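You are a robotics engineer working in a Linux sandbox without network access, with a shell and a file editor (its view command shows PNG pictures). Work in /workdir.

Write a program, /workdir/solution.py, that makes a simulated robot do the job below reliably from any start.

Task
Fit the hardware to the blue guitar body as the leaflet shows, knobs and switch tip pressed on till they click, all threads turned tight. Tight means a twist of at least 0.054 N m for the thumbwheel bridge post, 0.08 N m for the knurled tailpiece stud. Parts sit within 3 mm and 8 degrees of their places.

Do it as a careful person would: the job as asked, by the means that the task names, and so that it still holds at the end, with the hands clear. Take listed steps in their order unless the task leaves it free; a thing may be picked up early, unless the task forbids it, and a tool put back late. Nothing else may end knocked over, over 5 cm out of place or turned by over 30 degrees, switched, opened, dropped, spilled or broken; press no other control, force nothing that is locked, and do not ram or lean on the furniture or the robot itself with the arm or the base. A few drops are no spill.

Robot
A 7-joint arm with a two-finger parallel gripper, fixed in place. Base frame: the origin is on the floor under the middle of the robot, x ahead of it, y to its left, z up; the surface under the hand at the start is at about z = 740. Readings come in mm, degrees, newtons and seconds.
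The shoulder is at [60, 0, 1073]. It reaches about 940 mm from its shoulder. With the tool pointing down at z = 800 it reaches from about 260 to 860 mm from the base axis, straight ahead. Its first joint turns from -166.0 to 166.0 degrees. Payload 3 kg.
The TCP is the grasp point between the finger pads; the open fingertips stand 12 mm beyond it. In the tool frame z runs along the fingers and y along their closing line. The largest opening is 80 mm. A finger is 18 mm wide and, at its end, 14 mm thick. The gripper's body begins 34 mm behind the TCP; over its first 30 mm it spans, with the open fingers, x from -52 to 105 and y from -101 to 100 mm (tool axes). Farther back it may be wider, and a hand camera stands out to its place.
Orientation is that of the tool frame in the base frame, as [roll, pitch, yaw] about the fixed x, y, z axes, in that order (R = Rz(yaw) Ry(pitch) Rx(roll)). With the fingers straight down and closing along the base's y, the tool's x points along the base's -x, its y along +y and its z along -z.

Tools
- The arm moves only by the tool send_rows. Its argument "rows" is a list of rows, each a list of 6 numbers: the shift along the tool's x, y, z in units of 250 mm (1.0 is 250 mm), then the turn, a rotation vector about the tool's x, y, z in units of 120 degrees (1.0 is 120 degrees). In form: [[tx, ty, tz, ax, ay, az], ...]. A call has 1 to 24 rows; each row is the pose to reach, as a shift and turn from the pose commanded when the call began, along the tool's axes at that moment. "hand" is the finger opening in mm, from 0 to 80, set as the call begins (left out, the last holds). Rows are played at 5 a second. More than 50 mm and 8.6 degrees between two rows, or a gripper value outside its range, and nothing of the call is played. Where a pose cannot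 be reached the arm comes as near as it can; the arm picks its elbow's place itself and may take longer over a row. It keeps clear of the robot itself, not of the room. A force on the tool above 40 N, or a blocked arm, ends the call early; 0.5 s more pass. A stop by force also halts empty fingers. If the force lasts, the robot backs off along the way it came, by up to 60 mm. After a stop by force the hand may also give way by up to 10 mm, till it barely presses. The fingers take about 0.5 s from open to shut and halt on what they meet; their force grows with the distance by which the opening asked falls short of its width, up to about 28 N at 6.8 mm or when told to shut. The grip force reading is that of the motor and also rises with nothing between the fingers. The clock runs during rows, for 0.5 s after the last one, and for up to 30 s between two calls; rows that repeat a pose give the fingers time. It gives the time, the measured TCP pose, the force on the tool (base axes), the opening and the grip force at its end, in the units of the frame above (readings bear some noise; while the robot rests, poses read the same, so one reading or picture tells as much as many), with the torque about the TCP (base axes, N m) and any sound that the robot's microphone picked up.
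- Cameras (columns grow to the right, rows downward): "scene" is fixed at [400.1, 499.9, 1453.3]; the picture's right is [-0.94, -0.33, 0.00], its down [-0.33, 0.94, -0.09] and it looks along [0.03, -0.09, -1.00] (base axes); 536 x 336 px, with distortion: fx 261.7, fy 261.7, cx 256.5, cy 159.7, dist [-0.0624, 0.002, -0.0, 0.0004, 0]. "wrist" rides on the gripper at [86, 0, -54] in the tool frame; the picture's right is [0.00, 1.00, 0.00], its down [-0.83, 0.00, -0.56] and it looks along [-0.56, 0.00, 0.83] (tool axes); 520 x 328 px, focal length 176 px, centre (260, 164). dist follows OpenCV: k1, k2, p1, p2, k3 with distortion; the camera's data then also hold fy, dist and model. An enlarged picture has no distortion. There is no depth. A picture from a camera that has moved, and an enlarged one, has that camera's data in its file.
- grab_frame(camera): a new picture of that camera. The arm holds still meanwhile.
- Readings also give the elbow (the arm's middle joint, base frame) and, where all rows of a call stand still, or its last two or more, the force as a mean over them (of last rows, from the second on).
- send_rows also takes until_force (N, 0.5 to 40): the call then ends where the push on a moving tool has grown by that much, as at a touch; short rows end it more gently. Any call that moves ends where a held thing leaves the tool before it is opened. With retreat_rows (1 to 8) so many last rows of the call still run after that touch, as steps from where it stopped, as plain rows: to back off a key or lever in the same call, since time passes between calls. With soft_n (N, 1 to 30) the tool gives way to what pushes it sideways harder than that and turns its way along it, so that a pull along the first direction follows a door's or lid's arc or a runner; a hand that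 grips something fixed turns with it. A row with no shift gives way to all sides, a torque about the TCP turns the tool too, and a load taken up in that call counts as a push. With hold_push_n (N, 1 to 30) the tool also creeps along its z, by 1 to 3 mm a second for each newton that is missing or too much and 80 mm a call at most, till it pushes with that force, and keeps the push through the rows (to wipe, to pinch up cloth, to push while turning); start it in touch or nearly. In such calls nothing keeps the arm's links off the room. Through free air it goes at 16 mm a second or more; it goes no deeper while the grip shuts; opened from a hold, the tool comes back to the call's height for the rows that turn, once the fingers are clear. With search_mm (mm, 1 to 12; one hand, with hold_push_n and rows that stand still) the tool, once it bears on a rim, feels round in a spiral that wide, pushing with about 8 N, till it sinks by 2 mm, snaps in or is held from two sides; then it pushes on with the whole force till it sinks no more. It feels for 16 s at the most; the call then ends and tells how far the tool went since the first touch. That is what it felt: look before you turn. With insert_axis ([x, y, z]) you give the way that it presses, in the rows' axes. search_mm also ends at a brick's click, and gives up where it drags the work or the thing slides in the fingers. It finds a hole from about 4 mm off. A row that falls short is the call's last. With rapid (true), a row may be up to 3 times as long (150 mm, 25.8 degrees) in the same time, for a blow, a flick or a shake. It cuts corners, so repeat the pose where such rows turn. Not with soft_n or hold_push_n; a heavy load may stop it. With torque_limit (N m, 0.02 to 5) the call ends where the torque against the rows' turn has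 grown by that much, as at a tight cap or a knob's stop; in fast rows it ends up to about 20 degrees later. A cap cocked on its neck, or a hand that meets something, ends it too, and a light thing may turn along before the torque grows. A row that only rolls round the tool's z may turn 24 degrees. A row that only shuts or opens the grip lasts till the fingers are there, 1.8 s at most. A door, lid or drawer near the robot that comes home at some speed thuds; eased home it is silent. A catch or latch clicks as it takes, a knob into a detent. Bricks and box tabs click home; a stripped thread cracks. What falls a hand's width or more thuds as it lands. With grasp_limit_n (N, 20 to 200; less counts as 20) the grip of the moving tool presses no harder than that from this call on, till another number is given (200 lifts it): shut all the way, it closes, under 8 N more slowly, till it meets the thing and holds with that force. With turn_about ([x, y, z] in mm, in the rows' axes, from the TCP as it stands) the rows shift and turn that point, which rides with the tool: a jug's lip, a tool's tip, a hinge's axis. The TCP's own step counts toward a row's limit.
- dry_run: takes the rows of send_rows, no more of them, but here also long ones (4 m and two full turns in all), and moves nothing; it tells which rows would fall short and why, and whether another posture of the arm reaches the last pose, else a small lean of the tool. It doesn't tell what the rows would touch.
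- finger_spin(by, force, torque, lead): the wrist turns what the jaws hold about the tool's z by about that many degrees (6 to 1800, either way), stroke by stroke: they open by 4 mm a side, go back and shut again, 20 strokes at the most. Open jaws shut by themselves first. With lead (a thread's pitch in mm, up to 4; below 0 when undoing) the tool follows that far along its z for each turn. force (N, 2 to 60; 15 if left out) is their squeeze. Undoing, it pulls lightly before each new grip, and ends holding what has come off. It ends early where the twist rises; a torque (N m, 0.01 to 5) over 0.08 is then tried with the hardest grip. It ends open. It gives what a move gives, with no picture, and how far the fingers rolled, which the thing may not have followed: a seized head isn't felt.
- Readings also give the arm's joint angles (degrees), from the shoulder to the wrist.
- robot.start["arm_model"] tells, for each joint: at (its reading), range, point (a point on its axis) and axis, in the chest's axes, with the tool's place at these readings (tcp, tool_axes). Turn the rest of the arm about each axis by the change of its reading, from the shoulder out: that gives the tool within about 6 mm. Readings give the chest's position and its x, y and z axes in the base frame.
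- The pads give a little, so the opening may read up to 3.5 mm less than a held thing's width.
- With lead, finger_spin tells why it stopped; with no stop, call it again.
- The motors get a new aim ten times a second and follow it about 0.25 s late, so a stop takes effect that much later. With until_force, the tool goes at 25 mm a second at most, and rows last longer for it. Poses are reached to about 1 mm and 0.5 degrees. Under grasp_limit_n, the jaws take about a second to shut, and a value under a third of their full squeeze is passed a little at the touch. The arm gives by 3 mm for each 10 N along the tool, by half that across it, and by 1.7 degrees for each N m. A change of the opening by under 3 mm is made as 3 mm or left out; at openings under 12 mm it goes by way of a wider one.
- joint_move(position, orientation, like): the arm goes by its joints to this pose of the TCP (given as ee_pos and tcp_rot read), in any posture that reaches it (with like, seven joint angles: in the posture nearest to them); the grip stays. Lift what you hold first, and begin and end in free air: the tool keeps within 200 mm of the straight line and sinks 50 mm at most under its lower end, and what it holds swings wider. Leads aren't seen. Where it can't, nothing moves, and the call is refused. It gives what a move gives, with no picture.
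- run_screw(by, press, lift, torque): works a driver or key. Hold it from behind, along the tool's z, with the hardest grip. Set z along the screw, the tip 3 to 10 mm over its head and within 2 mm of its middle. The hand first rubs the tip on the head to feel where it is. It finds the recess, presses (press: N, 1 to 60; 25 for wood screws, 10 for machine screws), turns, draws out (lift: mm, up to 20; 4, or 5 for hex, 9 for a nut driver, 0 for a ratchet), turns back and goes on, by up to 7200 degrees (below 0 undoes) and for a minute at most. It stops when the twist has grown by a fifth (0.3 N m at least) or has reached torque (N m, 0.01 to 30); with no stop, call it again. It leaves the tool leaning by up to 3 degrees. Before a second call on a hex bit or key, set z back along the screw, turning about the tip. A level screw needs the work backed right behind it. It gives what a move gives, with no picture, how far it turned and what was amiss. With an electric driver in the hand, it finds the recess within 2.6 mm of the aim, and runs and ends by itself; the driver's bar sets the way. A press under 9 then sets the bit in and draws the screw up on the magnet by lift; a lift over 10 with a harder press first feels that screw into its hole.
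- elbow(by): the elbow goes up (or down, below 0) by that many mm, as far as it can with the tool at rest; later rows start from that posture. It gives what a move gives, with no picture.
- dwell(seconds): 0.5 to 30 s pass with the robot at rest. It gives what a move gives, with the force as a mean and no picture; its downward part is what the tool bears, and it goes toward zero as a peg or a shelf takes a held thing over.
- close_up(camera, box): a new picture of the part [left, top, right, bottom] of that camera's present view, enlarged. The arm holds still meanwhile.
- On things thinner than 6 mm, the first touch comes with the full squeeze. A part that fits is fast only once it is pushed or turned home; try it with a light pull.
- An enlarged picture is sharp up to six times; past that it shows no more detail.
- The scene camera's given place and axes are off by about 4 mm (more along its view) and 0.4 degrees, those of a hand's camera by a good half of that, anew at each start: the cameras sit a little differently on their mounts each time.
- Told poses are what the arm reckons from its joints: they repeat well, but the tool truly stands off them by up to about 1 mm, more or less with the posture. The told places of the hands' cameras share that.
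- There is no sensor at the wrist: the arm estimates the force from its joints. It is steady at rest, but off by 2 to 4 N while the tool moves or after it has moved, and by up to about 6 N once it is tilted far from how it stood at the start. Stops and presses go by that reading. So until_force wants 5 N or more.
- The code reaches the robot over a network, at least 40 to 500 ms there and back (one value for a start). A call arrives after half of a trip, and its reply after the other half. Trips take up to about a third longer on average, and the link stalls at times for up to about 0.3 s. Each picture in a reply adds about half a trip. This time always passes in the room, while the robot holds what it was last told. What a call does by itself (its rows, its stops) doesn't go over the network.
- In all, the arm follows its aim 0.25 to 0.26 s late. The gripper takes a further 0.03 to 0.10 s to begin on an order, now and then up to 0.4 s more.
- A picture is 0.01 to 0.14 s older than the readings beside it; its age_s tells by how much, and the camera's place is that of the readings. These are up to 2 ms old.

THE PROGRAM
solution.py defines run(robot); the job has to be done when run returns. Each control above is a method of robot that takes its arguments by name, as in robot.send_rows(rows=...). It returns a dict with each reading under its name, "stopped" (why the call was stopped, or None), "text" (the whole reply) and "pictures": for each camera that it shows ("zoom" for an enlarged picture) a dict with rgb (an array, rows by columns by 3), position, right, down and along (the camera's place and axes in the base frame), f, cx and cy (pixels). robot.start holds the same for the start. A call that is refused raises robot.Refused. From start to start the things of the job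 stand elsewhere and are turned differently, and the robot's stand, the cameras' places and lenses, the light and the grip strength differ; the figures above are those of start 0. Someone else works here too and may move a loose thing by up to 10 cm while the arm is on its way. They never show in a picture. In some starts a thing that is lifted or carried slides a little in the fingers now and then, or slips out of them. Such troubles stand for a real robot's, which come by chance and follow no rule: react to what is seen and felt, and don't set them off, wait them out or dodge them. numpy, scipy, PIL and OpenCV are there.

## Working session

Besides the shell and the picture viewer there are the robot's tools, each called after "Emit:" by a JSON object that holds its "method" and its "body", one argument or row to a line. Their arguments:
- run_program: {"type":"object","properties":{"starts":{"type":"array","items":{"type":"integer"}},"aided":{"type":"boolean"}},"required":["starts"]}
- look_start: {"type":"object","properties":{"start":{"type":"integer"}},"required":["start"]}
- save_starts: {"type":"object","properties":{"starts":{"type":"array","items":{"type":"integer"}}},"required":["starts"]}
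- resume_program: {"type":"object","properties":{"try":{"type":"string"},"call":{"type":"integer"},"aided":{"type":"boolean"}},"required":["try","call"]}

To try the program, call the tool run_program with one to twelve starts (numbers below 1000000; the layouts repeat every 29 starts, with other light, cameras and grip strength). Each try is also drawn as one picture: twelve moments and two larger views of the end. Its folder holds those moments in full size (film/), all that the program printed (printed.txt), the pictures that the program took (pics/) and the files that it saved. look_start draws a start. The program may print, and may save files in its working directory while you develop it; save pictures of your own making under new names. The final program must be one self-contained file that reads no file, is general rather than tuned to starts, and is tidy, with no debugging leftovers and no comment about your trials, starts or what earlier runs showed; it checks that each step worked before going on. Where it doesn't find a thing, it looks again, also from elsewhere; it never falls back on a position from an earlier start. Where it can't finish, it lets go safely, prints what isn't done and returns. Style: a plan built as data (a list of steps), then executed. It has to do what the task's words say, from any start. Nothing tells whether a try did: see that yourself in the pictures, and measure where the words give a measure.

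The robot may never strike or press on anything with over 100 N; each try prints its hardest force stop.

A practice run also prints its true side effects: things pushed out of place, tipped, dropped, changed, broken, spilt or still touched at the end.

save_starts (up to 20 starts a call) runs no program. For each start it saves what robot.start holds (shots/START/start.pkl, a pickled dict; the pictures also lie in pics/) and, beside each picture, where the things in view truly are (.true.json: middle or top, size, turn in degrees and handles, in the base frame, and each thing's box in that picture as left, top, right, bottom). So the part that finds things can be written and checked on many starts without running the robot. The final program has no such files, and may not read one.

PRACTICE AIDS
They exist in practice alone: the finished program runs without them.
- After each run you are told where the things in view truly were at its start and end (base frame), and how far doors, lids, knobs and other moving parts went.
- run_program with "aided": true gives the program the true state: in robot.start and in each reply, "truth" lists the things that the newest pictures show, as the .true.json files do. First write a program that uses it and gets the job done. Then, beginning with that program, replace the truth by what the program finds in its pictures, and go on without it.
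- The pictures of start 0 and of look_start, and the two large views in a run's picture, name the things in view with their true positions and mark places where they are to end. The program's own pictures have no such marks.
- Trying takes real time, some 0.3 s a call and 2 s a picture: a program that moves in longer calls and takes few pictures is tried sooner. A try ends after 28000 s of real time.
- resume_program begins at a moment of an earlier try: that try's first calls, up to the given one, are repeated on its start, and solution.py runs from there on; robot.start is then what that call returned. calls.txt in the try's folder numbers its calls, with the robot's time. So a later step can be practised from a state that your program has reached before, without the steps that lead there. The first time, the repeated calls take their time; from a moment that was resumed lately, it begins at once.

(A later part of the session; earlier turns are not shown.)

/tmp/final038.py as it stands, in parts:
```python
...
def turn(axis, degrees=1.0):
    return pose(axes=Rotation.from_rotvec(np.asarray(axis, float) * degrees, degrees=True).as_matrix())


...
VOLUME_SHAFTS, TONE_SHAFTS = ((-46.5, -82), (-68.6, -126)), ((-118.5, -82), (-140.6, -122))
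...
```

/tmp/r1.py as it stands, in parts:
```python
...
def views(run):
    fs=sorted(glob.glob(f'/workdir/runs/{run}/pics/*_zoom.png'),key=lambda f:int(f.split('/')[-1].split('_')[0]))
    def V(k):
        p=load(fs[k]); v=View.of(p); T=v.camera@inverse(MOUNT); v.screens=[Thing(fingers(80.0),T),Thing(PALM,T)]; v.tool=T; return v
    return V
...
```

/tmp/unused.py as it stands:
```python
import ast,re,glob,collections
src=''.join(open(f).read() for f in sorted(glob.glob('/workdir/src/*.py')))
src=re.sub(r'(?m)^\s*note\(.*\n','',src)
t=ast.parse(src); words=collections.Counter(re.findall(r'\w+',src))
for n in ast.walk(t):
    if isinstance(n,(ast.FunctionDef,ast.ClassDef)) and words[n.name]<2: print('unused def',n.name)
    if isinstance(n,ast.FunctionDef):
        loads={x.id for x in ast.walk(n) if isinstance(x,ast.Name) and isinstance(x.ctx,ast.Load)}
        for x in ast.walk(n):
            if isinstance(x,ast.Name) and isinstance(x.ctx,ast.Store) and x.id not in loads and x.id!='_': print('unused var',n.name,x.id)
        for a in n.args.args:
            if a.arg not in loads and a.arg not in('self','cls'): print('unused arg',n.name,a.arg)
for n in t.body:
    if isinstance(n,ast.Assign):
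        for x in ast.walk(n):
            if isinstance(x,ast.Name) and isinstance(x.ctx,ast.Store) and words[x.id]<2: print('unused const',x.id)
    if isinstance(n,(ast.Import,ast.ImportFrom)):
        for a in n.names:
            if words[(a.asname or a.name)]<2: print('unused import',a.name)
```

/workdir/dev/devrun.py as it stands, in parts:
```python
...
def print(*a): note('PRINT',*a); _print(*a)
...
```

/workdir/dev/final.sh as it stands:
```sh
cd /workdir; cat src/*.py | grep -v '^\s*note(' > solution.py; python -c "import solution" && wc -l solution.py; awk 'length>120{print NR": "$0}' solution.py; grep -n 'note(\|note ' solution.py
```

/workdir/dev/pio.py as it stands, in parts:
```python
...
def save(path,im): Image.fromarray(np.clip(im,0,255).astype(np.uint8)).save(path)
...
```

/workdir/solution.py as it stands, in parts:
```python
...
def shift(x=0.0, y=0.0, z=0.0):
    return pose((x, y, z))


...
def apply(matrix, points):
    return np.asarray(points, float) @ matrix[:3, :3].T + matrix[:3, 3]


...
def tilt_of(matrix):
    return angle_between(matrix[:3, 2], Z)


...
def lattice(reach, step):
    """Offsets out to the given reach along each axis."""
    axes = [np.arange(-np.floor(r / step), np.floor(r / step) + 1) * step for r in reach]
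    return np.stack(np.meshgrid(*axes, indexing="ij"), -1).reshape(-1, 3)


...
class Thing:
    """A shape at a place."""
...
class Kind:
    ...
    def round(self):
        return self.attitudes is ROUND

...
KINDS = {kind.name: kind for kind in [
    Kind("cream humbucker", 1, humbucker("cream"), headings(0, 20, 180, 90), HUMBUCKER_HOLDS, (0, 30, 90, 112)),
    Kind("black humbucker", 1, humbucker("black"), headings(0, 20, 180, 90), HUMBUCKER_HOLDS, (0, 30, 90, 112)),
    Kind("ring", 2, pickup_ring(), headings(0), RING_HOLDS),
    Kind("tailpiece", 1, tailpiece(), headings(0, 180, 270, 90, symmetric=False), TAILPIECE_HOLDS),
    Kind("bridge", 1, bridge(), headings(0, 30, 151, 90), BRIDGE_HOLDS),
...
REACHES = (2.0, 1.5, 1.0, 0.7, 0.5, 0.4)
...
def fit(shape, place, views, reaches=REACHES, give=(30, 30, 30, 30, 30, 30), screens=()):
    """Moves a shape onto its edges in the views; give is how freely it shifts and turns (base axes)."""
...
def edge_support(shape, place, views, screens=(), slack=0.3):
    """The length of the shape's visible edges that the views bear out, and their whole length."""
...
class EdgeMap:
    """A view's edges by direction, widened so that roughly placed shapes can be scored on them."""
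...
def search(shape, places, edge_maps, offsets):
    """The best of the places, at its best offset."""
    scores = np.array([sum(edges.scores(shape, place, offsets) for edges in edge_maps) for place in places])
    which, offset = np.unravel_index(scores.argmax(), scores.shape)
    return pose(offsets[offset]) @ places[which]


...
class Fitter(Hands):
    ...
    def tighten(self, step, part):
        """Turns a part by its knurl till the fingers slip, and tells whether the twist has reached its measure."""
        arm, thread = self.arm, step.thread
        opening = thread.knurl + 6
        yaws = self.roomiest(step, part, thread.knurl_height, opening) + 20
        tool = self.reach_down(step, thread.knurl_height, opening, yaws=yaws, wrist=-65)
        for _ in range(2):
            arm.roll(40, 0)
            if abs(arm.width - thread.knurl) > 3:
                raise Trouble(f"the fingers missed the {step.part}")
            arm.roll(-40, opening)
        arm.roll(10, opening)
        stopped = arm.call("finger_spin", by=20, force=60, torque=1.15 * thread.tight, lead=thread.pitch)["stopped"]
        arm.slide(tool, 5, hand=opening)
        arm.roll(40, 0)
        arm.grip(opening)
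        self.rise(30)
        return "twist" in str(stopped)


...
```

```bash
cd /workdir; sh dev/final.sh; python /tmp/unused.py; cp solution.py /tmp/final039.py; grep -n "def shoving" -A37 solution.py
```

```text
2669 solution.py
1931:    def shoving(self, part, last_way):
1932-        """The same as rolling, for a stroke that pushes a hemmed-in part towards the open and towards easy reach.
1933-
1934-        Where the fingertips have no room at its foot, as between the guitar and a board, they push it higher up.
1935-        Going back against the way of its last push is the last choice.
1936-        """
1937-        points, outline, relief, options = apply(part.place, part.shape.at), Relief([part], 0), self.relief, []
1938-        bottom, run, backs = points[:, 2].min(), np.linspace(0, 40, 16), np.arange(0, part.shape.radius + 40, 2)
1939-        asides = 4, -4, 8, -8, *(part.shape.radius * np.array([0, 0.5, -0.5, 0.85, -0.85]))
1940-        core = points + 0.25 * (part.centre - points) * (1, 1, 0)
1941-        for ahead, across in ((self.bench.guitar @ turn(Z, way))[:3, :2].T for way in range(0, 360, 15)):
1942-            goal = part.centre + 35 * ahead
1943-            if (relief.gap(core + run[3:-2, None, None] * ahead).min() < -2 or relief.under(goal) < bottom - 12
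1944-                    or self.bench.from_edge(goal) < min(self.bench.from_edge(part.centre), 55)):
1945-                continue
1946-            crowding = awkwardness(goal) + 4 * (ahead @ last_way < -0.7) + sum(
1947-                (relief.under(goal + lattice((far, far, 0), far / 11)) - bottom).clip(0, 100).mean() / 10
1948-                for far in (44, 110))
1949-            for lean, yaw in itertools.product((0, 20, 35, 48), range(0, 360, 30)):
1950-                attitude = turn(unit(np.cross(goal, Z)), lean) @ upright(heading(ahead) + yaw)
1951-                for aside, height, margin in itertools.product(asides, (2.5, 10.5), (3, 1)):
1952-                    cost = crowding + abs(aside) / part.shape.radius / 2 + lean / 60 + height / 20 - margin / 3
1953-                    offset = aside * across + (bottom + height - part.centre[2]) * Z
1954-                    options.append((cost + self.whim * self.chance.random(), ahead, offset, attitude, margin))
1955-        for _, ahead, offset, attitude, margin in sorted(options, key=lambda option: option[0]):
1956-            hand, tips = apply(attitude, HAND_POINTS), apply(attitude, finger_points(0))
1957-            line = part.centre + offset - tips[:, 2].min() * Z - backs[:, None] * ahead
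1958-            if (outline.gap(line[:, None] + tips) < -2).any():
1959-                start = line[:np.flatnonzero(outline.gap(line[:, None] + tips, 3) < 0)[-1] + 2][-1]
1960-                path, tool = start + run[::3, None, None] * ahead, pose(start) @ attitude
1961-                if (relief.gap(path + tips, margin).min() > 1 and relief.gap(path + hand, 5).min() > 4
1962-                        and (joints := self.posture(tool)) is not None
1963-                        and self.arm.kinematics.solve(pose(run[-1] * ahead) @ tool, joints) is not None):
1964-                    return tool, joints, np.outer(run, ahead)
1965-        return None
1966-
1967-    def posture(self, tool, away=Z):
1968-        """A posture for a tool pose from which the arm can also draw back, or None."""
```

Emit:
{"method": "run_program", "body": {
  "starts": [714,745,775,806,836,867,897,911,942]
}}

```text
start 714: the program ran to its end; ended at 1666 s after 1003 calls; force stops 0; side effects: none; picture: runs/039_start714/film.png
truly, at the start (base frame, mm): blue guitar body middle [499.0, 473.0, 771.0], turned -45.0 degrees; cream humbucker middle [638.0, 215.0, 763.0], turned -45.0 degrees; pickup ring middle [719.0, 296.0, 752.0], turned -45.0 degrees; black humbucker middle [738.0, 151.0, 762.0], turned -148.0 degrees; pickup ring middle [835.0, 264.0, 750.0], turned 151.0 degrees; guitar bridge middle [346.0, 736.0, 755.0], turned 63.0 degrees; gold tailpiece middle [273.0, 787.0, 759.0], turned 145.0 degrees; switch washer middle [591.0, 159.0, 758.0], turned -45.0 degrees; thumbwheel bridge post middle [136.0, 730.0, 752.0], turned 67.0 degrees; knurled tailpiece stud middle [207.0, 691.0, 761.0], turned -15.0 degrees; thumbwheel bridge post middle [80.0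, 683.0, 748.0], turned 47.0 degrees; knurled tailpiece stud middle [235.0, 639.0, 761.0], turned -45.0 degrees; gold volume knob middle [211.0, 597.0, 756.0], turned 178.0 degrees; black tone knob middle [156.0, 665.0, 756.0], turned -2.0 degrees; gold volume knob middle [262.0, 668.0, 756.0], turned -116.0 degrees; black tone knob middle [58.0, 638.0, 752.0], turned 105.0 degrees
truly, at the end (base frame, mm): blue guitar body middle [498.0, 472.0, 771.0], turned -45.0 degrees; cream humbucker middle [563.0, 412.0, 780.0], turned -44.0 degrees; pickup ring middle [496.0, 478.0, 787.0], turned -45.0 degrees; black humbucker middle [497.0, 478.0, 780.0], turned -45.0 degrees; pickup ring middle [562.0, 412.0, 787.0], turned 136.0 degrees; guitar bridge middle [466.0, 508.0, 795.0], turned 135.0 degrees; gold tailpiece middle [432.0, 541.0, 792.0], turned -45.0 degrees; switch washer middle [664.0, 442.0, 785.0], turned -9.0 degrees; thumbwheel bridge post middle [492.0, 534.0, 789.0], turned 170.0 degrees; knurled tailpiece stud middle [403.0, 512.0, 787.0], turned 174.0 degrees; thumbwheel bridge post middle [440.0, 482.0, 789.0], turned 80.0 degrees; knurled tailpiece stud middle [461.0, 571.0, 787.0], turned -171.0 degrees; switch tip middle [664.0, 442.0, 802.0], turned 75.0 degrees; bridge parts board middle [214.0, 688.0, 748.0], turned -45.0 degrees; hardware leaflet middle [739.0, 679.0, 873.0], turned -43.0 degrees
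All the hardware is fitted.

start 745: the program ran to its end; ended at 1859 s after 1022 calls; force stops 0; side effects: none; picture: runs/039_start745/film.png
truly, at the start (base frame, mm): blue guitar body middle [537.0, 343.0, 771.0], turned -45.0 degrees; cream humbucker middle [697.0, 94.0, 763.0], turned 166.0 degrees; pickup ring middle [791.0, 153.0, 752.0], turned -43.0 degrees; black humbucker middle [780.0, -9.0, 763.0], turned -135.0 degrees; pickup ring middle [843.0, 104.0, 752.0], turned -43.0 degrees; guitar bridge middle [423.0, 617.0, 754.0], turned 168.0 degrees; gold tailpiece middle [313.0, 617.0, 763.0], turned -45.0 degrees; switch washer middle [665.0, 13.0, 758.0], turned -43.0 degrees; thumbwheel bridge post middle [235.0, 568.0, 761.0], turned -45.0 degrees; knurled tailpiece stud middle [325.0, 563.0, 761.0], turned 133.0 degrees; thumbwheel bridge post middle [178.0, 561.0, 752.0], turned 153.0 degrees; knurled tailpiece stud middle [324.0, 430.0, 748.0], turned 75.0 degrees; gold volume knob middle [339.0, 523.0, 756.0], turned 127.0 degrees; black tone knob middle [230.0, 391.0, 752.0], turned 128.0 degrees; gold volume knob middle [308.0, 695.0, 751.0], turned 5.0 degrees; black tone knob middle [296.0, 470.0, 756.0], turned 2.0 degrees
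truly, at the end (base frame, mm): blue guitar body middle [536.0, 343.0, 771.0], turned -45.0 degrees; cream humbucker middle [602.0, 282.0, 780.0], turned 135.0 degrees; pickup ring middle [603.0, 282.0, 787.0], turned -45.0 degrees; black humbucker middle [534.0, 348.0, 780.0], turned -45.0 degrees; pickup ring middle [534.0, 348.0, 787.0], turned -44.0 degrees; guitar bridge middle [504.0, 378.0, 795.0], turned 135.0 degrees; gold tailpiece middle [470.0, 411.0, 792.0], turned -45.0 degrees; switch washer middle [701.0, 312.0, 785.0], turned -17.0 degrees; thumbwheel bridge post middle [530.0, 404.0, 789.0], turned -40.0 degrees; knurled tailpiece stud middle [499.0, 441.0, 787.0], turned -146.0 degrees; thumbwheel bridge post middle [478.0, 352.0, 789.0], turned 110.0 degrees; knurled tailpiece stud middle [441.0, 383.0, 787.0], turned -172.0 degrees; gold volume knob middle [448.0, 318.0, 793.0], turned 105.0 degrees; black tone knob middle [353.0, 356.0, 793.0], turned 115.0 degrees; gold volume knob middle [401.0, 303.0, 793.0], turned -43.0 degrees; black tone knob middle [397.0, 369.0, 793.0], turned -9.0 degrees
All the hardware is fitted.

start 775: the program ran to its end; ended at 1753 s after 1096 calls; force stops 1, the hardest at 40 N; side effects: none; picture: runs/039_start775/film.png
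truly, at the start (base frame, mm): blue guitar body middle [573.0, -51.0, 771.0], turned -92.0 degrees; cream humbucker middle [404.0, -427.0, 763.0], turned 177.0 degrees; pickup ring middle [618.0, -349.0, 752.0], turned -90.0 degrees; black humbucker middle [516.0, -403.0, 763.0], turned 110.0 degrees; pickup ring middle [639.0, -447.0, 752.0], turned 32.0 degrees; guitar bridge middle [553.0, 253.0, 763.0], turned 55.0 degrees; gold tailpiece middle [575.0, 352.0, 755.0], turned -65.0 degrees; switch washer middle [430.0, -355.0, 758.0], turned -90.0 degrees; knurled tailpiece stud middle [399.0, 332.0, 761.0], turned 51.0 degrees; thumbwheel bridge post middle [430.0, 371.0, 752.0], turned 63.0 degrees; knurled tailpiece stud middle [449.0, 307.0, 761.0], turned 9.0 degrees; gold volume knob middle [481.0, 370.0, 751.0], turned -35.0 degrees; black tone knob middle [414.0, 251.0, 756.0], turned -89.0 degrees; gold volume knob middle [410.0, 207.0, 756.0], turned 131.0 degrees; black tone knob middle [461.0, 252.0, 756.0], turned -89.0 degrees; switch tip middle [468.0, -300.0, 748.0], turned 31.0 degrees
truly, at the end (base frame, mm): blue guitar body middle [571.0, -50.0, 771.0], turned -91.0 degrees; cream humbucker middle [572.0, -139.0, 780.0], turned -91.0 degrees; pickup ring middle [573.0, -139.0, 787.0], turned -91.0 degrees; black humbucker middle [574.0, -45.0, 780.0], turned 89.0 degrees; pickup ring middle [574.0, -45.0, 787.0], turned 89.0 degrees; guitar bridge middle [575.0, -2.0, 795.0], turned 89.0 degrees; gold tailpiece middle [576.0, 45.0, 792.0], turned -91.0 degrees; switch washer middle [663.0, -191.0, 785.0], turned -55.0 degrees; thumbwheel bridge post middle [612.0, -3.0, 789.0], turned -88.0 degrees; knurled tailpiece stud middle [616.0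, 45.0, 787.0], turned 73.0 degrees; thumbwheel bridge post middle [538.0, -1.0, 789.0], turned 160.0 degrees; knurled tailpiece stud middle [534.0, 47.0, 787.0], turned -48.0 degrees; gold volume knob middle [449.0, 20.0, 793.0], turned -95.0 degrees; black tone knob middle [494.0, 69.0, 793.0], turned -114.0 degrees; gold volume knob middle [492.0, -3.0, 793.0], turned 96.0 degrees; black tone knob middle [454.0, 92.0, 793.0], turned -104.0 degrees
Trouble: the stud does not show under the fingers.
The stud is not where it was.
Trouble: the tailpiece slipped out of the fingers.
The tailpiece is not where it was.
All the hardware is fitted.

start 806: the program ran to its end; ended at 1626 s after 1016 calls; force stops 0; side effects: none; picture: runs/039_start806/film.png
truly, at the start (base frame, mm): blue guitar body middle [542.0, -102.0, 771.0], turned -89.0 degrees; cream humbucker middle [503.0, -399.0, 763.0], turned -90.0 degrees; pickup ring middle [629.0, -389.0, 752.0], turned 171.0 degrees; black humbucker middle [522.0, -521.0, 760.0], turned 75.0 degrees; pickup ring middle [646.0, -517.0, 751.0], turned 44.0 degrees; guitar bridge middle [653.0, 177.0, 755.0], turned -25.0 degrees; gold tailpiece middle [683.0, 317.0, 750.0], turned -103.0 degrees; switch washer middle [430.0, -405.0, 758.0], turned -90.0 degrees; thumbwheel bridge post middle [641.0, 255.0, 761.0], turned 161.0 degrees; knurled tailpiece stud middle [418.0, 161.0, 761.0], turned -67.0 degrees; thumbwheel bridge post middle [434.0, 222.0, 761.0], turned 3.0 degrees; knurled tailpiece stud middle [492.0, 298.0, 761.0], turned 87.0 degrees; gold volume knob middle [573.0, 233.0, 756.0], turned 47.0 degrees; black tone knob middle [440.0, 323.0, 747.0], turned -32.0 degrees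; gold volume knob middle [572.0, 325.0, 752.0], turned -1.0 degrees; black tone knob middle [476.0, 175.0, 756.0], turned 70.0 degrees
truly, at the end (base frame, mm): blue guitar body middle [541.0, -102.0, 771.0], turned -89.0 degrees; cream humbucker middle [545.0, -191.0, 780.0], turned -89.0 degrees; pickup ring middle [544.0, -97.0, 787.0], turned -89.0 degrees; black humbucker middle [544.0, -96.0, 780.0], turned 91.0 degrees; pickup ring middle [546.0, -191.0, 787.0], turned -89.0 degrees; guitar bridge middle [543.0, -54.0, 795.0], turned -89.0 degrees; gold tailpiece middle [542.0, -6.0, 792.0], turned -89.0 degrees; switch washer middle [638.0, -239.0, 785.0], turned -58.0 degrees; thumbwheel bridge post middle [580.0, -53.0, 789.0], turned -168.0 degrees; knurled tailpiece stud middle [501.0, -6.0, 787.0], turned -69.0 degrees; thumbwheel bridge post middle [506.0, -54.0, 789.0], turned -152.0 degrees; knurled tailpiece stud middle [583.0, -5.0, 787.0], turned 87.0 degrees; gold volume knob middle [461.0, -57.0, 793.0], turned 21.0 degrees; black tone knob middle [420.0, 37.0, 793.0], turned -107.0 degrees; gold volume knob middle [417.0, -35.0, 793.0], turned -5.0 degrees; black tone knob middle [460.0, 15.0, 793.0], turned 56.0 degrees
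All the hardware is fitted.

start 836: the program ran to its end; ended at 1751 s after 1073 calls; force stops 0; side effects: none; picture: runs/039_start836/film.png
truly, at the start (base frame, mm): blue guitar body middle [533.0, 376.0, 771.0], turned -46.0 degrees; cream humbucker middle [712.0, 169.0, 763.0], turned -43.0 degrees; pickup ring middle [790.0, 226.0, 752.0], turned -45.0 degrees; black humbucker middle [735.0, 38.0, 763.0], turned -152.0 degrees; pickup ring middle [876.0, 182.0, 753.0], turned -14.0 degrees; guitar bridge middle [435.0, 638.0, 747.0], turned 145.0 degrees; gold tailpiece middle [290.0, 614.0, 761.0], turned 165.0 degrees; switch washer middle [661.0, 88.0, 758.0], turned -45.0 degrees; thumbwheel bridge post middle [319.0, 529.0, 752.0], turned -130.0 degrees; knurled tailpiece stud middle [260.0, 510.0, 761.0], turned 28.0 degrees; thumbwheel bridge post middle [392.0, 676.0, 761.0], turned -163.0 degrees; knurled tailpiece stud middle [164.0, 601.0, 761.0], turned 144.0 degrees; gold volume knob middle [215.0, 556.0, 756.0], turned 83.0 degrees; black tone knob middle [126.0, 562.0, 751.0], turned 156.0 degrees; gold volume knob middle [212.0, 619.0, 756.0], turned 132.0 degrees; black tone knob middle [292.0, 740.0, 753.0], turned -142.0 degrees
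truly, at the end (base frame, mm): blue guitar body middle [532.0, 376.0, 771.0], turned -46.0 degrees; cream humbucker middle [596.0, 314.0, 780.0], turned -47.0 degrees; pickup ring middle [597.0, 314.0, 787.0], turned -47.0 degrees; black humbucker middle [530.0, 382.0, 780.0], turned -46.0 degrees; pickup ring middle [530.0, 383.0, 787.0], turned 134.0 degrees; guitar bridge middle [502.0, 413.0, 795.0], turned -46.0 degrees; gold tailpiece middle [469.0, 447.0, 792.0], turned -46.0 degrees; switch washer middle [697.0, 341.0, 785.0], turned -39.0 degrees; thumbwheel bridge post middle [474.0, 387.0, 789.0], turned -48.0 degrees; knurled tailpiece stud middle [438.0, 419.0, 787.0], turned -152.0 degrees; thumbwheel bridge post middle [528.0, 438.0, 789.0], turned -162.0 degrees; knurled tailpiece stud middle [498.0, 475.0, 787.0], turned -69.0 degrees; gold volume knob middle [396.0, 340.0, 793.0], turned 53.0 degrees; black tone knob middle [393.0, 406.0, 793.0], turned 97.0 degrees; gold volume knob middle [443.0, 354.0, 793.0], turned 89.0 degrees; black tone knob middle [349.0, 395.0, 793.0], turned -101.0 degrees
The tailpiece is not where it was.
All the hardware is fitted.

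start 867: the program ran to its end; ended at 2559 s after 1473 calls; force stops 0; side effects: none; picture: runs/039_start867/film.png
truly, at the start (base frame, mm): blue guitar body middle [530.0, 352.0, 771.0], turned -45.0 degrees; cream humbucker middle [709.0, 144.0, 763.0], turned -45.0 degrees; pickup ring middle [790.0, 226.0, 752.0], turned -45.0 degrees; black humbucker middle [759.0, 93.0, 763.0], turned -45.0 degrees; pickup ring middle [844.0, 145.0, 752.0], turned -164.0 degrees; guitar bridge middle [424.0, 684.0, 755.0], turned -20.0 degrees; gold tailpiece middle [358.0, 776.0, 749.0], turned -144.0 degrees; switch washer middle [661.0, 88.0, 758.0], turned -45.0 degrees; thumbwheel bridge post middle [208.0, 671.0, 748.0], turned -135.0 degrees; knurled tailpiece stud middle [238.0, 450.0, 752.0], turned 73.0 degrees; thumbwheel bridge post middle [338.0, 617.0, 761.0], turned 94.0 degrees; knurled tailpiece stud middle [213.0, 475.0, 752.0], turned -58.0 degrees; gold volume knob middle [170.0, 626.0, 751.0], turned 60.0 degrees; black tone knob middle [307.0, 761.0, 752.0], turned -151.0 degrees; gold volume knob middle [157.0, 576.0, 756.0], turned 129.0 degrees; black tone knob middle [253.0, 488.0, 756.0], turned 140.0 degrees
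truly, at the end (base frame, mm): blue guitar body middle [530.0, 352.0, 771.0], turned -45.0 degrees; cream humbucker middle [595.0, 290.0, 780.0], turned -45.0 degrees; pickup ring middle [527.0, 358.0, 787.0], turned -45.0 degrees; black humbucker middle [527.0, 358.0, 780.0], turned -45.0 degrees; pickup ring middle [595.0, 289.0, 787.0], turned 135.0 degrees; guitar bridge middle [499.0, 388.0, 795.0], turned 135.0 degrees; gold tailpiece middle [464.0, 421.0, 792.0], turned -45.0 degrees; switch washer middle [695.0, 319.0, 785.0], turned -26.0 degrees; thumbwheel bridge post middle [472.0, 362.0, 789.0], turned 122.0 degrees; knurled tailpiece stud middle [493.0, 451.0, 787.0], turned -148.0 degrees; thumbwheel bridge post middle [524.0, 414.0, 789.0], turned -161.0 degrees; knurled tailpiece stud middle [435.0, 393.0, 787.0], turned -177.0 degrees; gold volume knob middle [395.0, 313.0, 793.0], turned 8.0 degrees; black tone knob middle [347.0, 367.0, 793.0], turned -77.0 degrees; gold volume knob middle [441.0, 328.0, 793.0], turned 86.0 degrees; black tone knob middle [391.0, 380.0, 793.0], turned 122.0 degrees
Trouble: the fingers met something on their way to the post.
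Trouble: the bridge slipped out of the fingers.
The bridge is not where it was.
Trouble: the tailpiece slipped out of the fingers.
The tailpiece is not where it was.
The tailpiece is not where it was.
Trouble: the tip does not show under the fingers.
The tip is not where it was.
All the hardware is fitted.

start 897: the program ran to its end; ended at 1890 s after 1004 calls; force stops 0; side effects: none; picture: runs/039_start897/film.png
truly, at the start (base frame, mm): blue guitar body middle [482.0, 359.0, 771.0], turned -43.0 degrees; cream humbucker middle [637.0, 76.0, 763.0], turned -43.0 degrees; pickup ring middle [727.0, 186.0, 752.0], turned 169.0 degrees; black humbucker middle [674.0, 10.0, 763.0], turned 51.0 degrees; pickup ring middle [762.0, 62.0, 752.0], turned 129.0 degrees; guitar bridge middle [325.0, 627.0, 755.0], turned 133.0 degrees; gold tailpiece middle [243.0, 617.0, 763.0], turned -45.0 degrees; switch washer middle [592.0, 19.0, 758.0], turned -43.0 degrees; thumbwheel bridge post middle [205.0, 636.0, 761.0], turned -12.0 degrees; knurled tailpiece stud middle [65.0, 551.0, 752.0], turned 33.0 degrees; thumbwheel bridge post middle [133.0, 584.0, 752.0], turned 129.0 degrees; knurled tailpiece stud middle [59.0, 495.0, 752.0], turned -27.0 degrees; gold volume knob middle [137.0, 523.0, 756.0], turned 51.0 degrees; black tone knob middle [180.0, 421.0, 756.0], turned -94.0 degrees; gold volume knob middle [271.0, 530.0, 756.0], turned -1.0 degrees; black tone knob middle [187.0, 477.0, 756.0], turned -45.0 degrees
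truly, at the end (base frame, mm): blue guitar body middle [481.0, 359.0, 771.0], turned -43.0 degrees; cream humbucker middle [548.0, 301.0, 780.0], turned -42.0 degrees; pickup ring middle [479.0, 363.0, 787.0], turned 137.0 degrees; black humbucker middle [479.0, 364.0, 780.0], turned 137.0 degrees; pickup ring middle [549.0, 301.0, 787.0], turned 138.0 degrees; guitar bridge middle [448.0, 393.0, 795.0], turned 137.0 degrees; gold tailpiece middle [412.0, 425.0, 792.0], turned -43.0 degrees; switch washer middle [647.0, 334.0, 785.0], turned 10.0 degrees; thumbwheel bridge post middle [472.0, 420.0, 789.0], turned -143.0 degrees; knurled tailpiece stud middle [384.0, 395.0, 787.0], turned 97.0 degrees; thumbwheel bridge post middle [422.0, 366.0, 789.0], turned -158.0 degrees; knurled tailpiece stud middle [440.0, 456.0, 787.0], turned 100.0 degrees; black tone knob middle [340.0, 380.0, 793.0], turned -103.0 degrees; black tone knob middle [297.0, 365.0, 793.0], turned -62.0 degrees; switch tip middle [647.0, 335.0, 801.0], turned 168.0 degrees; bridge parts board middle [214.0, 547.0, 748.0], turned -45.0 degrees
All the hardware is fitted.

start 911: the program ran to its end; ended at 1572 s after 934 calls; force stops 0; side effects: none; picture: runs/039_start911/film.png
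truly, at the start (base frame, mm): blue guitar body middle [465.0, -3.0, 771.0], turned -92.0 degrees; cream humbucker middle [398.0, -295.0, 763.0], turned -89.0 degrees; pickup ring middle [521.0, -277.0, 752.0], turned 101.0 degrees; black humbucker middle [402.0, -400.0, 763.0], turned 146.0 degrees; pickup ring middle [509.0, -405.0, 752.0], turned -151.0 degrees; guitar bridge middle [542.0, 261.0, 755.0], turned -112.0 degrees; gold tailpiece middle [498.0, 352.0, 763.0], turned -109.0 degrees; switch washer middle [325.0, -303.0, 758.0], turned -89.0 degrees; thumbwheel bridge post middle [335.0, 404.0, 761.0], turned 41.0 degrees; knurled tailpiece stud middle [288.0, 330.0, 752.0], turned 177.0 degrees; thumbwheel bridge post middle [385.0, 391.0, 761.0], turned -107.0 degrees; knurled tailpiece stud middle [343.0, 304.0, 761.0], turned -98.0 degrees; gold volume knob middle [562.0, 417.0, 754.0], turned -44.0 degrees; black tone knob middle [381.0, 294.0, 756.0], turned -148.0 degrees; gold volume knob middle [469.0, 292.0, 756.0], turned 151.0 degrees; black tone knob middle [328.0, 264.0, 756.0], turned 158.0 degrees
truly, at the end (base frame, mm): blue guitar body middle [464.0, -3.0, 771.0], turned -92.0 degrees; cream humbucker middle [463.0, -91.0, 780.0], turned -92.0 degrees; pickup ring middle [467.0, 3.0, 787.0], turned 88.0 degrees; black humbucker middle [467.0, 3.0, 780.0], turned -92.0 degrees; pickup ring middle [463.0, -91.0, 787.0], turned -92.0 degrees; guitar bridge middle [469.0, 46.0, 795.0], turned -92.0 degrees; gold tailpiece middle [470.0, 93.0, 792.0], turned -92.0 degrees; switch washer middle [554.0, -146.0, 785.0], turned -55.0 degrees; thumbwheel bridge post middle [505.0, 44.0, 789.0], turned 123.0 degrees; knurled tailpiece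 stud middle [429.0, 95.0, 787.0], turned 143.0 degrees; thumbwheel bridge post middle [431.0, 46.0, 789.0], turned -37.0 degrees; knurled tailpiece stud middle [511.0, 92.0, 787.0], turned 66.0 degrees; gold volume knob middle [343.0, 70.0, 793.0], turned 38.0 degrees; black tone knob middle [389.0, 118.0, 793.0], turned -165.0 degrees; gold volume knob middle [386.0, 46.0, 793.0], turned 129.0 degrees; black tone knob middle [350.0, 141.0, 793.0], turned 122.0 degrees
All the hardware is fitted.

start 942: the program ran to its end; ended at 1564 s after 988 calls; force stops 0; side effects: none; picture: runs/039_start942/film.png
truly, at the start (base frame, mm): blue guitar body middle [491.0, 2.0, 771.0], turned -90.0 degrees; cream humbucker middle [443.0, -283.0, 763.0], turned -94.0 degrees; pickup ring middle [558.0, -292.0, 752.0], turned -94.0 degrees; black humbucker middle [440.0, -409.0, 760.0], turned 0.0 degrees; pickup ring middle [509.0, -362.0, 752.0], turned 100.0 degrees; guitar bridge middle [464.0, 344.0, 763.0], turned -89.0 degrees; gold tailpiece middle [600.0, 381.0, 758.0], turned 105.0 degrees; switch washer middle [370.0, -284.0, 758.0], turned -94.0 degrees; knurled tailpiece stud middle [436.0, 257.0, 761.0], turned 60.0 degrees; thumbwheel bridge post middle [416.0, 422.0, 752.0], turned -11.0 degrees; knurled tailpiece stud middle [346.0, 258.0, 752.0], turned -9.0 degrees; gold volume knob middle [347.0, 416.0, 747.0], turned 82.0 degrees; black tone knob middle [381.0, 332.0, 756.0], turned -1.0 degrees; gold volume knob middle [392.0, 251.0, 756.0], turned -101.0 degrees; black tone knob middle [600.0, 253.0, 756.0], turned 143.0 degrees; switch tip middle [640.0, -288.0, 748.0], turned 0.0 degrees
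truly, at the end (base frame, mm): blue guitar body middle [489.0, 1.0, 771.0], turned -90.0 degrees; cream humbucker middle [491.0, -88.0, 780.0], turned -90.0 degrees; pickup ring middle [491.0, -89.0, 787.0], turned -90.0 degrees; black humbucker middle [491.0, 7.0, 780.0], turned 90.0 degrees; pickup ring middle [491.0, 7.0, 787.0], turned 90.0 degrees; guitar bridge middle [491.0, 49.0, 795.0], turned -90.0 degrees; gold tailpiece middle [491.0, 97.0, 792.0], turned -90.0 degrees; switch washer middle [585.0, -137.0, 785.0], turned -66.0 degrees; thumbwheel bridge post middle [454.0, 49.0, 789.0], turned -15.0 degrees; knurled tailpiece stud middle [450.0, 97.0, 787.0], turned -135.0 degrees; thumbwheel bridge post middle [528.0, 50.0, 789.0], turned 56.0 degrees; knurled tailpiece stud middle [532.0, 98.0, 787.0], turned 152.0 degrees; gold volume knob middle [409.0, 47.0, 793.0], turned 38.0 degrees; black tone knob middle [369.0, 141.0, 793.0], turned -20.0 degrees; gold volume knob middle [365.0, 69.0, 793.0], turned -135.0 degrees; black tone knob middle [409.0, 119.0, 793.0], turned 141.0 degrees
The black humbucker is not where it was.
All the hardware is fitted.
```

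```bash
cd /workdir; ls runs/039_start714/film | tail -4; python - <<'E'
import cv2,glob,numpy as np
runs=['038_start684']+['039_start%d'%s for s in (714,745,775,806,836,867,897,911,942)]
ims=[];tips=[]
for r in runs:
    f=cv2.imread(f'runs/{r}/film.png'); im=cv2.resize(f[600:,640:],(480,300)); ims.append(im)
    fs=sorted(glob.glob(f'runs/{r}/pics/*_zoom.png'),key=lambda f:int(f.split('/')[-1].split('_')[0]))
    row=[cv2.resize(cv2.imread(fs[k]),(260,164)) for k in (-10,-9,-2)]
    cv2.putText(row[0],r[4:],(3,14),0,.5,(0,255,255),1); tips.append(np.hstack(row))
cv2.imwrite('/tmp/o.png',np.vstack([np.hstack(tips[i:i+2]) for i in range(0,10,2)]))
E
```

```text
08_972s.png
09_1200s.png
10_1403s.png
11_1666s.png
```

View /tmp/o.png

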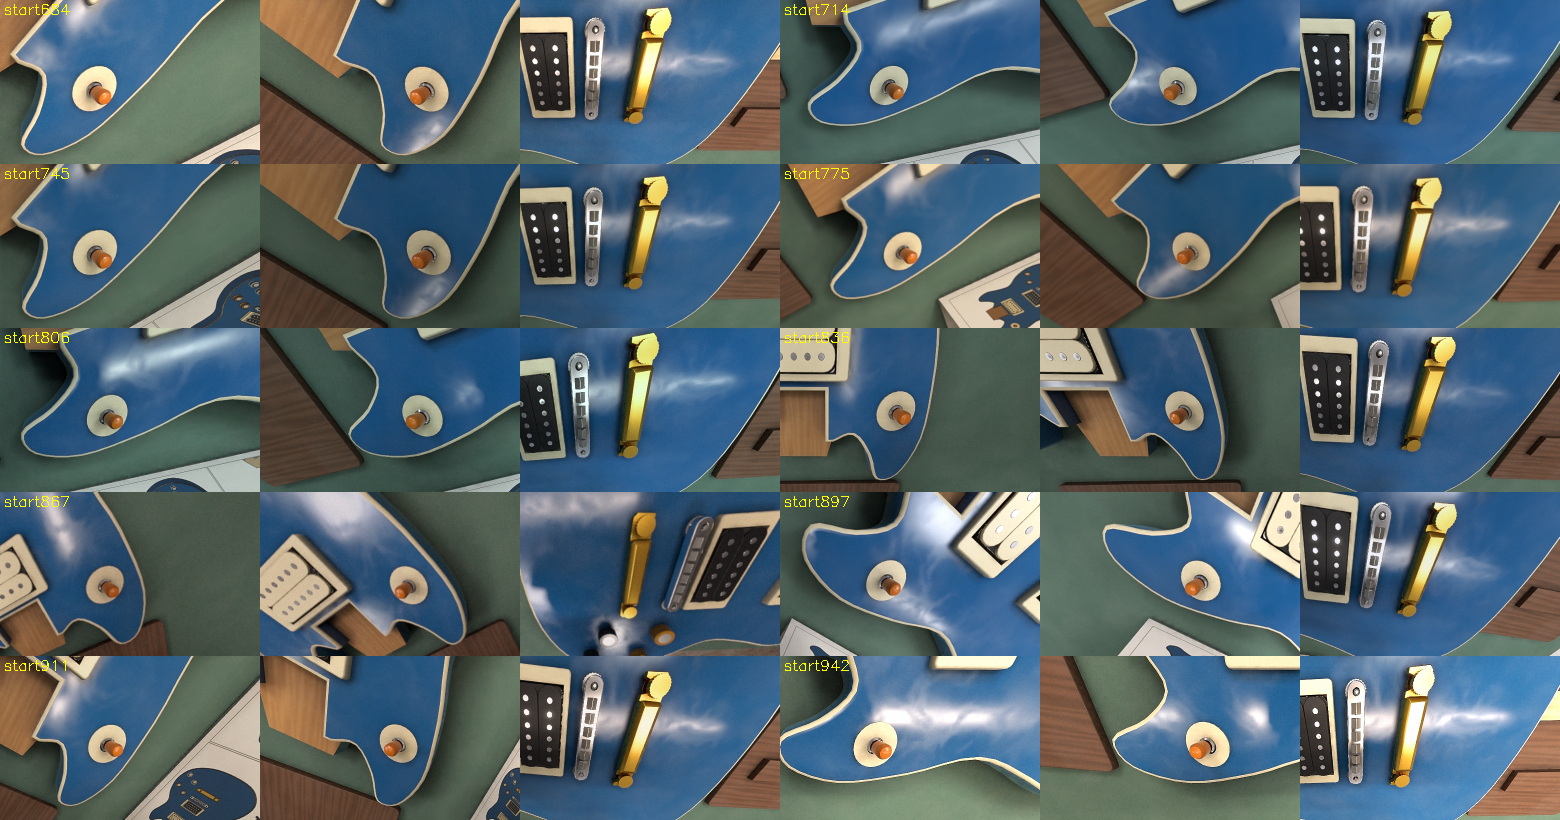

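View /workdir/runs/039_start867/film.png

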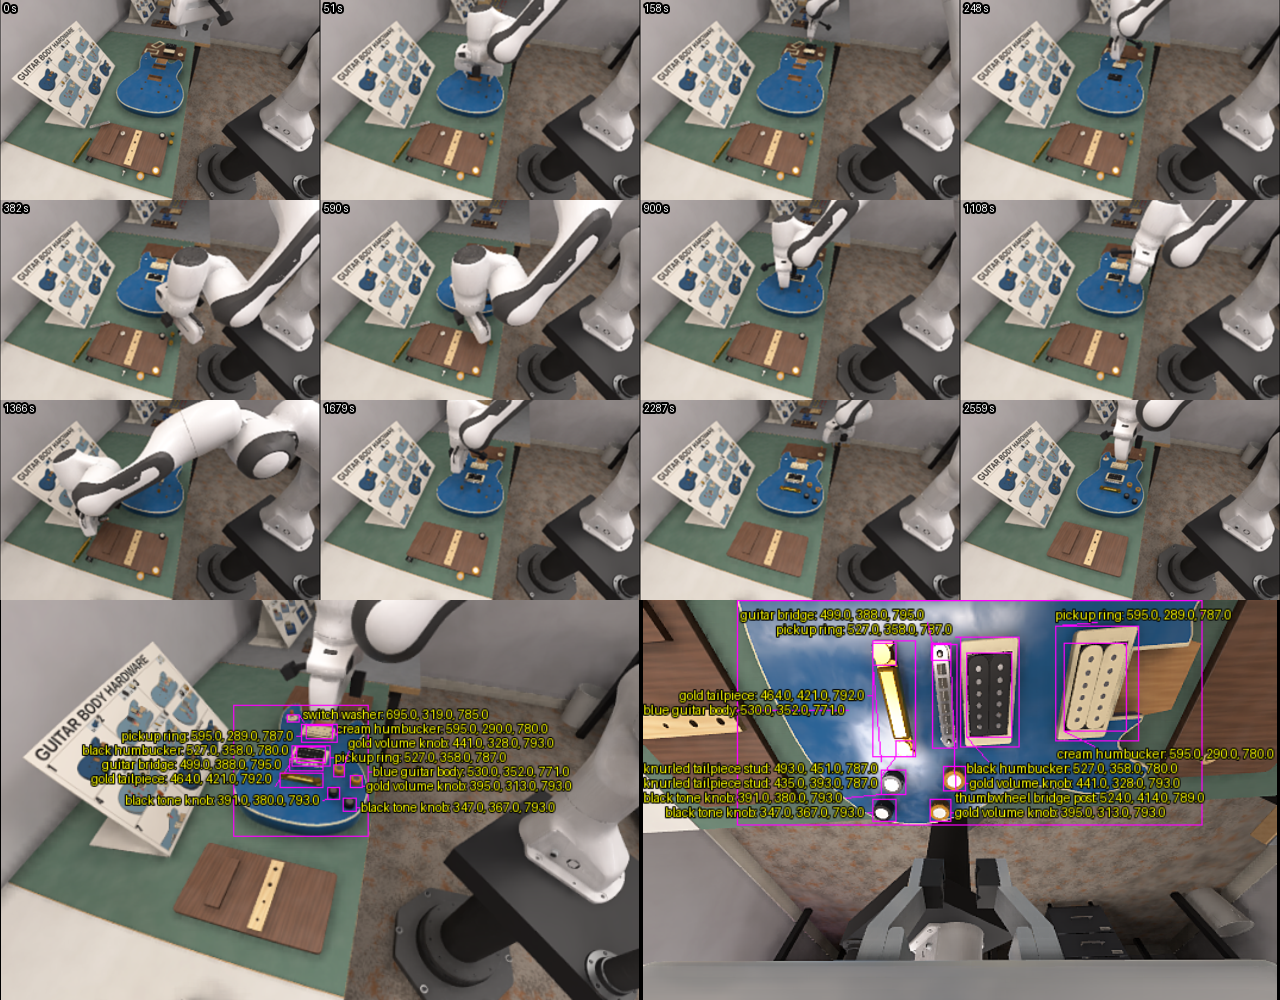

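```bash
cd /workdir; cat > /tmp/r7.py <<'E'
__name__='x'; exec(open('/tmp/r1.py').read())
def measure(vs,name,place,screens=()):
    sh=KINDS[name].shape; c=apply(place,sh.centre); E=[EdgeMap(v,c,.8) for v in vs]
    p=fit(sh,search(sh,[place],E,lattice((5,5,7),.7)),vs,REACHES[1:],(3,3,3,2,2,.01),screens); b,w=edge_support(sh,p,vs,screens); return p,b/max(w,1)
T={'038_start684':(612,282),'039_start714':(664,442),'039_start745':(701,312),'039_start775':(663,-191),'039_start806':(638,-239),'039_start836':(697,341),'039_start867':(695,319),'039_start897':(647,334),'039_start911':(554,-146),'039_start942':(585,-137)}
for r,xy in T.items():
    V=views(r); vs=[V(-10),V(-9)]
    t,st_=measure(vs,'tip',shift(*xy,793.5)); w,sw=measure(vs,'washer',shift(*xy,784),[Thing(KINDS['tip'].shape,t)])
    print(r[4:],'tip over washer underside',(t-w)[:3,3].round(1),'tilt',round(tilt_of(t),1),round(st_,2),round(sw,2),'spins',open(f'runs/{r}/calls.txt').read().count('finger_spin'))
E
OMP_NUM_THREADS=1 timeout 100 python /tmp/r7.py; python - <<'E'
import cv2,glob,numpy as np
rows=[]
for r in ('039_start714','039_start897'):
    fs=sorted(glob.glob(f'/workdir/runs/{r}/pics/*_zoom.png'),key=lambda f:int(f.split('/')[-1].split('_')[0]))
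    f=cv2.imread(f'/workdir/runs/{r}/film.png')
    rows.append(np.hstack([cv2.resize(x,(520,328)) for x in (f[600:,:640],cv2.imread(fs[-28]),cv2.imread(fs[-27]))]))
cv2.imwrite('/tmp/o.png',np.vstack(rows))
E
cmp solution.py runs/039_start942/solution.py && echo same
```

```text
start684 tip over washer underside [ 0.2 -0.2  8.4] tilt 0.4 0.77 0.82 spins 4
start714 tip over washer underside [0.3 0.1 8.7] tilt 0.9 0.78 0.81 spins 4
start745 tip over washer underside [0.1 0.2 8.4] tilt 0.3 0.73 0.74 spins 4
start775 tip over washer underside [-0.4  0.2  8.3] tilt 0.5 0.71 0.74 spins 4
start806 tip over washer underside [-0.6 -0.1  8.1] tilt 1.6 0.63 0.72 spins 4
start836 tip over washer underside [ 0.  -0.2  8.5] tilt 0.7 0.8 0.87 spins 4
start867 tip over washer underside [0.2 0.8 8.1] tilt 1.0 0.56 0.7 spins 4
start897 tip over washer underside [0.6 0.3 8.5] tilt 1.4 0.77 0.84 spins 4
start911 tip over washer underside [-0.2  0.5  8.7] tilt 1.5 0.8 0.82 spins 4
start942 tip over washer underside [-0.5 -0.3  8.8] tilt 0.4 0.8 0.8 spins 4
same
```

View /tmp/o.png

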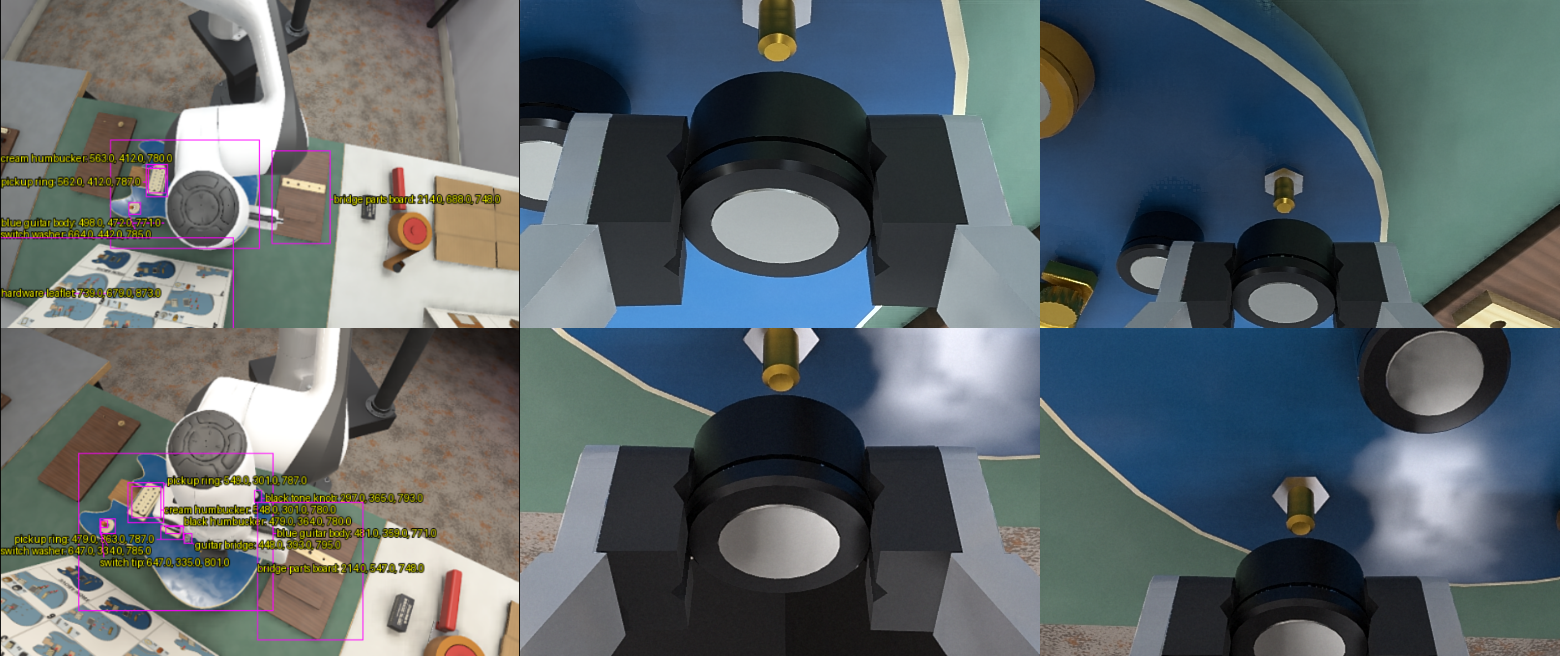

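```bash
cd /workdir; cat > /tmp/r8.py <<'E'
exec(open('/tmp/r7.py').read().split("T={")[0])
rows=[]
for r,(x,y,yaw) in {'039_start714':(498,472,-45),'039_start897':(481,359,-43)}.items():
    V=views(r); G=shift(x,y,784)@turn(Z,yaw)@shift(0,3); vs=[V(-26),V(-25)]; rows.append(np.hstack([v.rgb for v in vs]))
    for n,seats in (('gold knob',VOLUME_SHAFTS),('black knob',TONE_SHAFTS)):
        for s in seats:
            S=G@shift(*s,1.7); p,sh=measure(vs,n,S); print(r[4:],n,(p-S)[:3,3].round(1),round(tilt_of(p),1),round(sh,2))
save('/tmp/o.png',np.vstack(rows))
E
OMP_NUM_THREADS=1 timeout 100 python /tmp/r8.py
```

```text
start714 gold knob [ 0.7  0.4 -1.4] 0.6 0.73
start714 gold knob [ 0.7  0.1 -0.9] 0.5 0.58
start714 black knob [ 0.1  0.  -1.1] 0.5 0.72
start714 black knob [ 0.1 -0.6 -0.6] 0.8 0.66
start897 gold knob [ 0.  -2.1  0.6] 0.0 0.75
start897 gold knob [ 0.5 -2.4  0.7] 0.6 0.67
start897 black knob [-0.3 -2.6  0.6] 0.5 0.68
start897 black knob [-0.2 -3.1  0.6] 0.1 0.7
```

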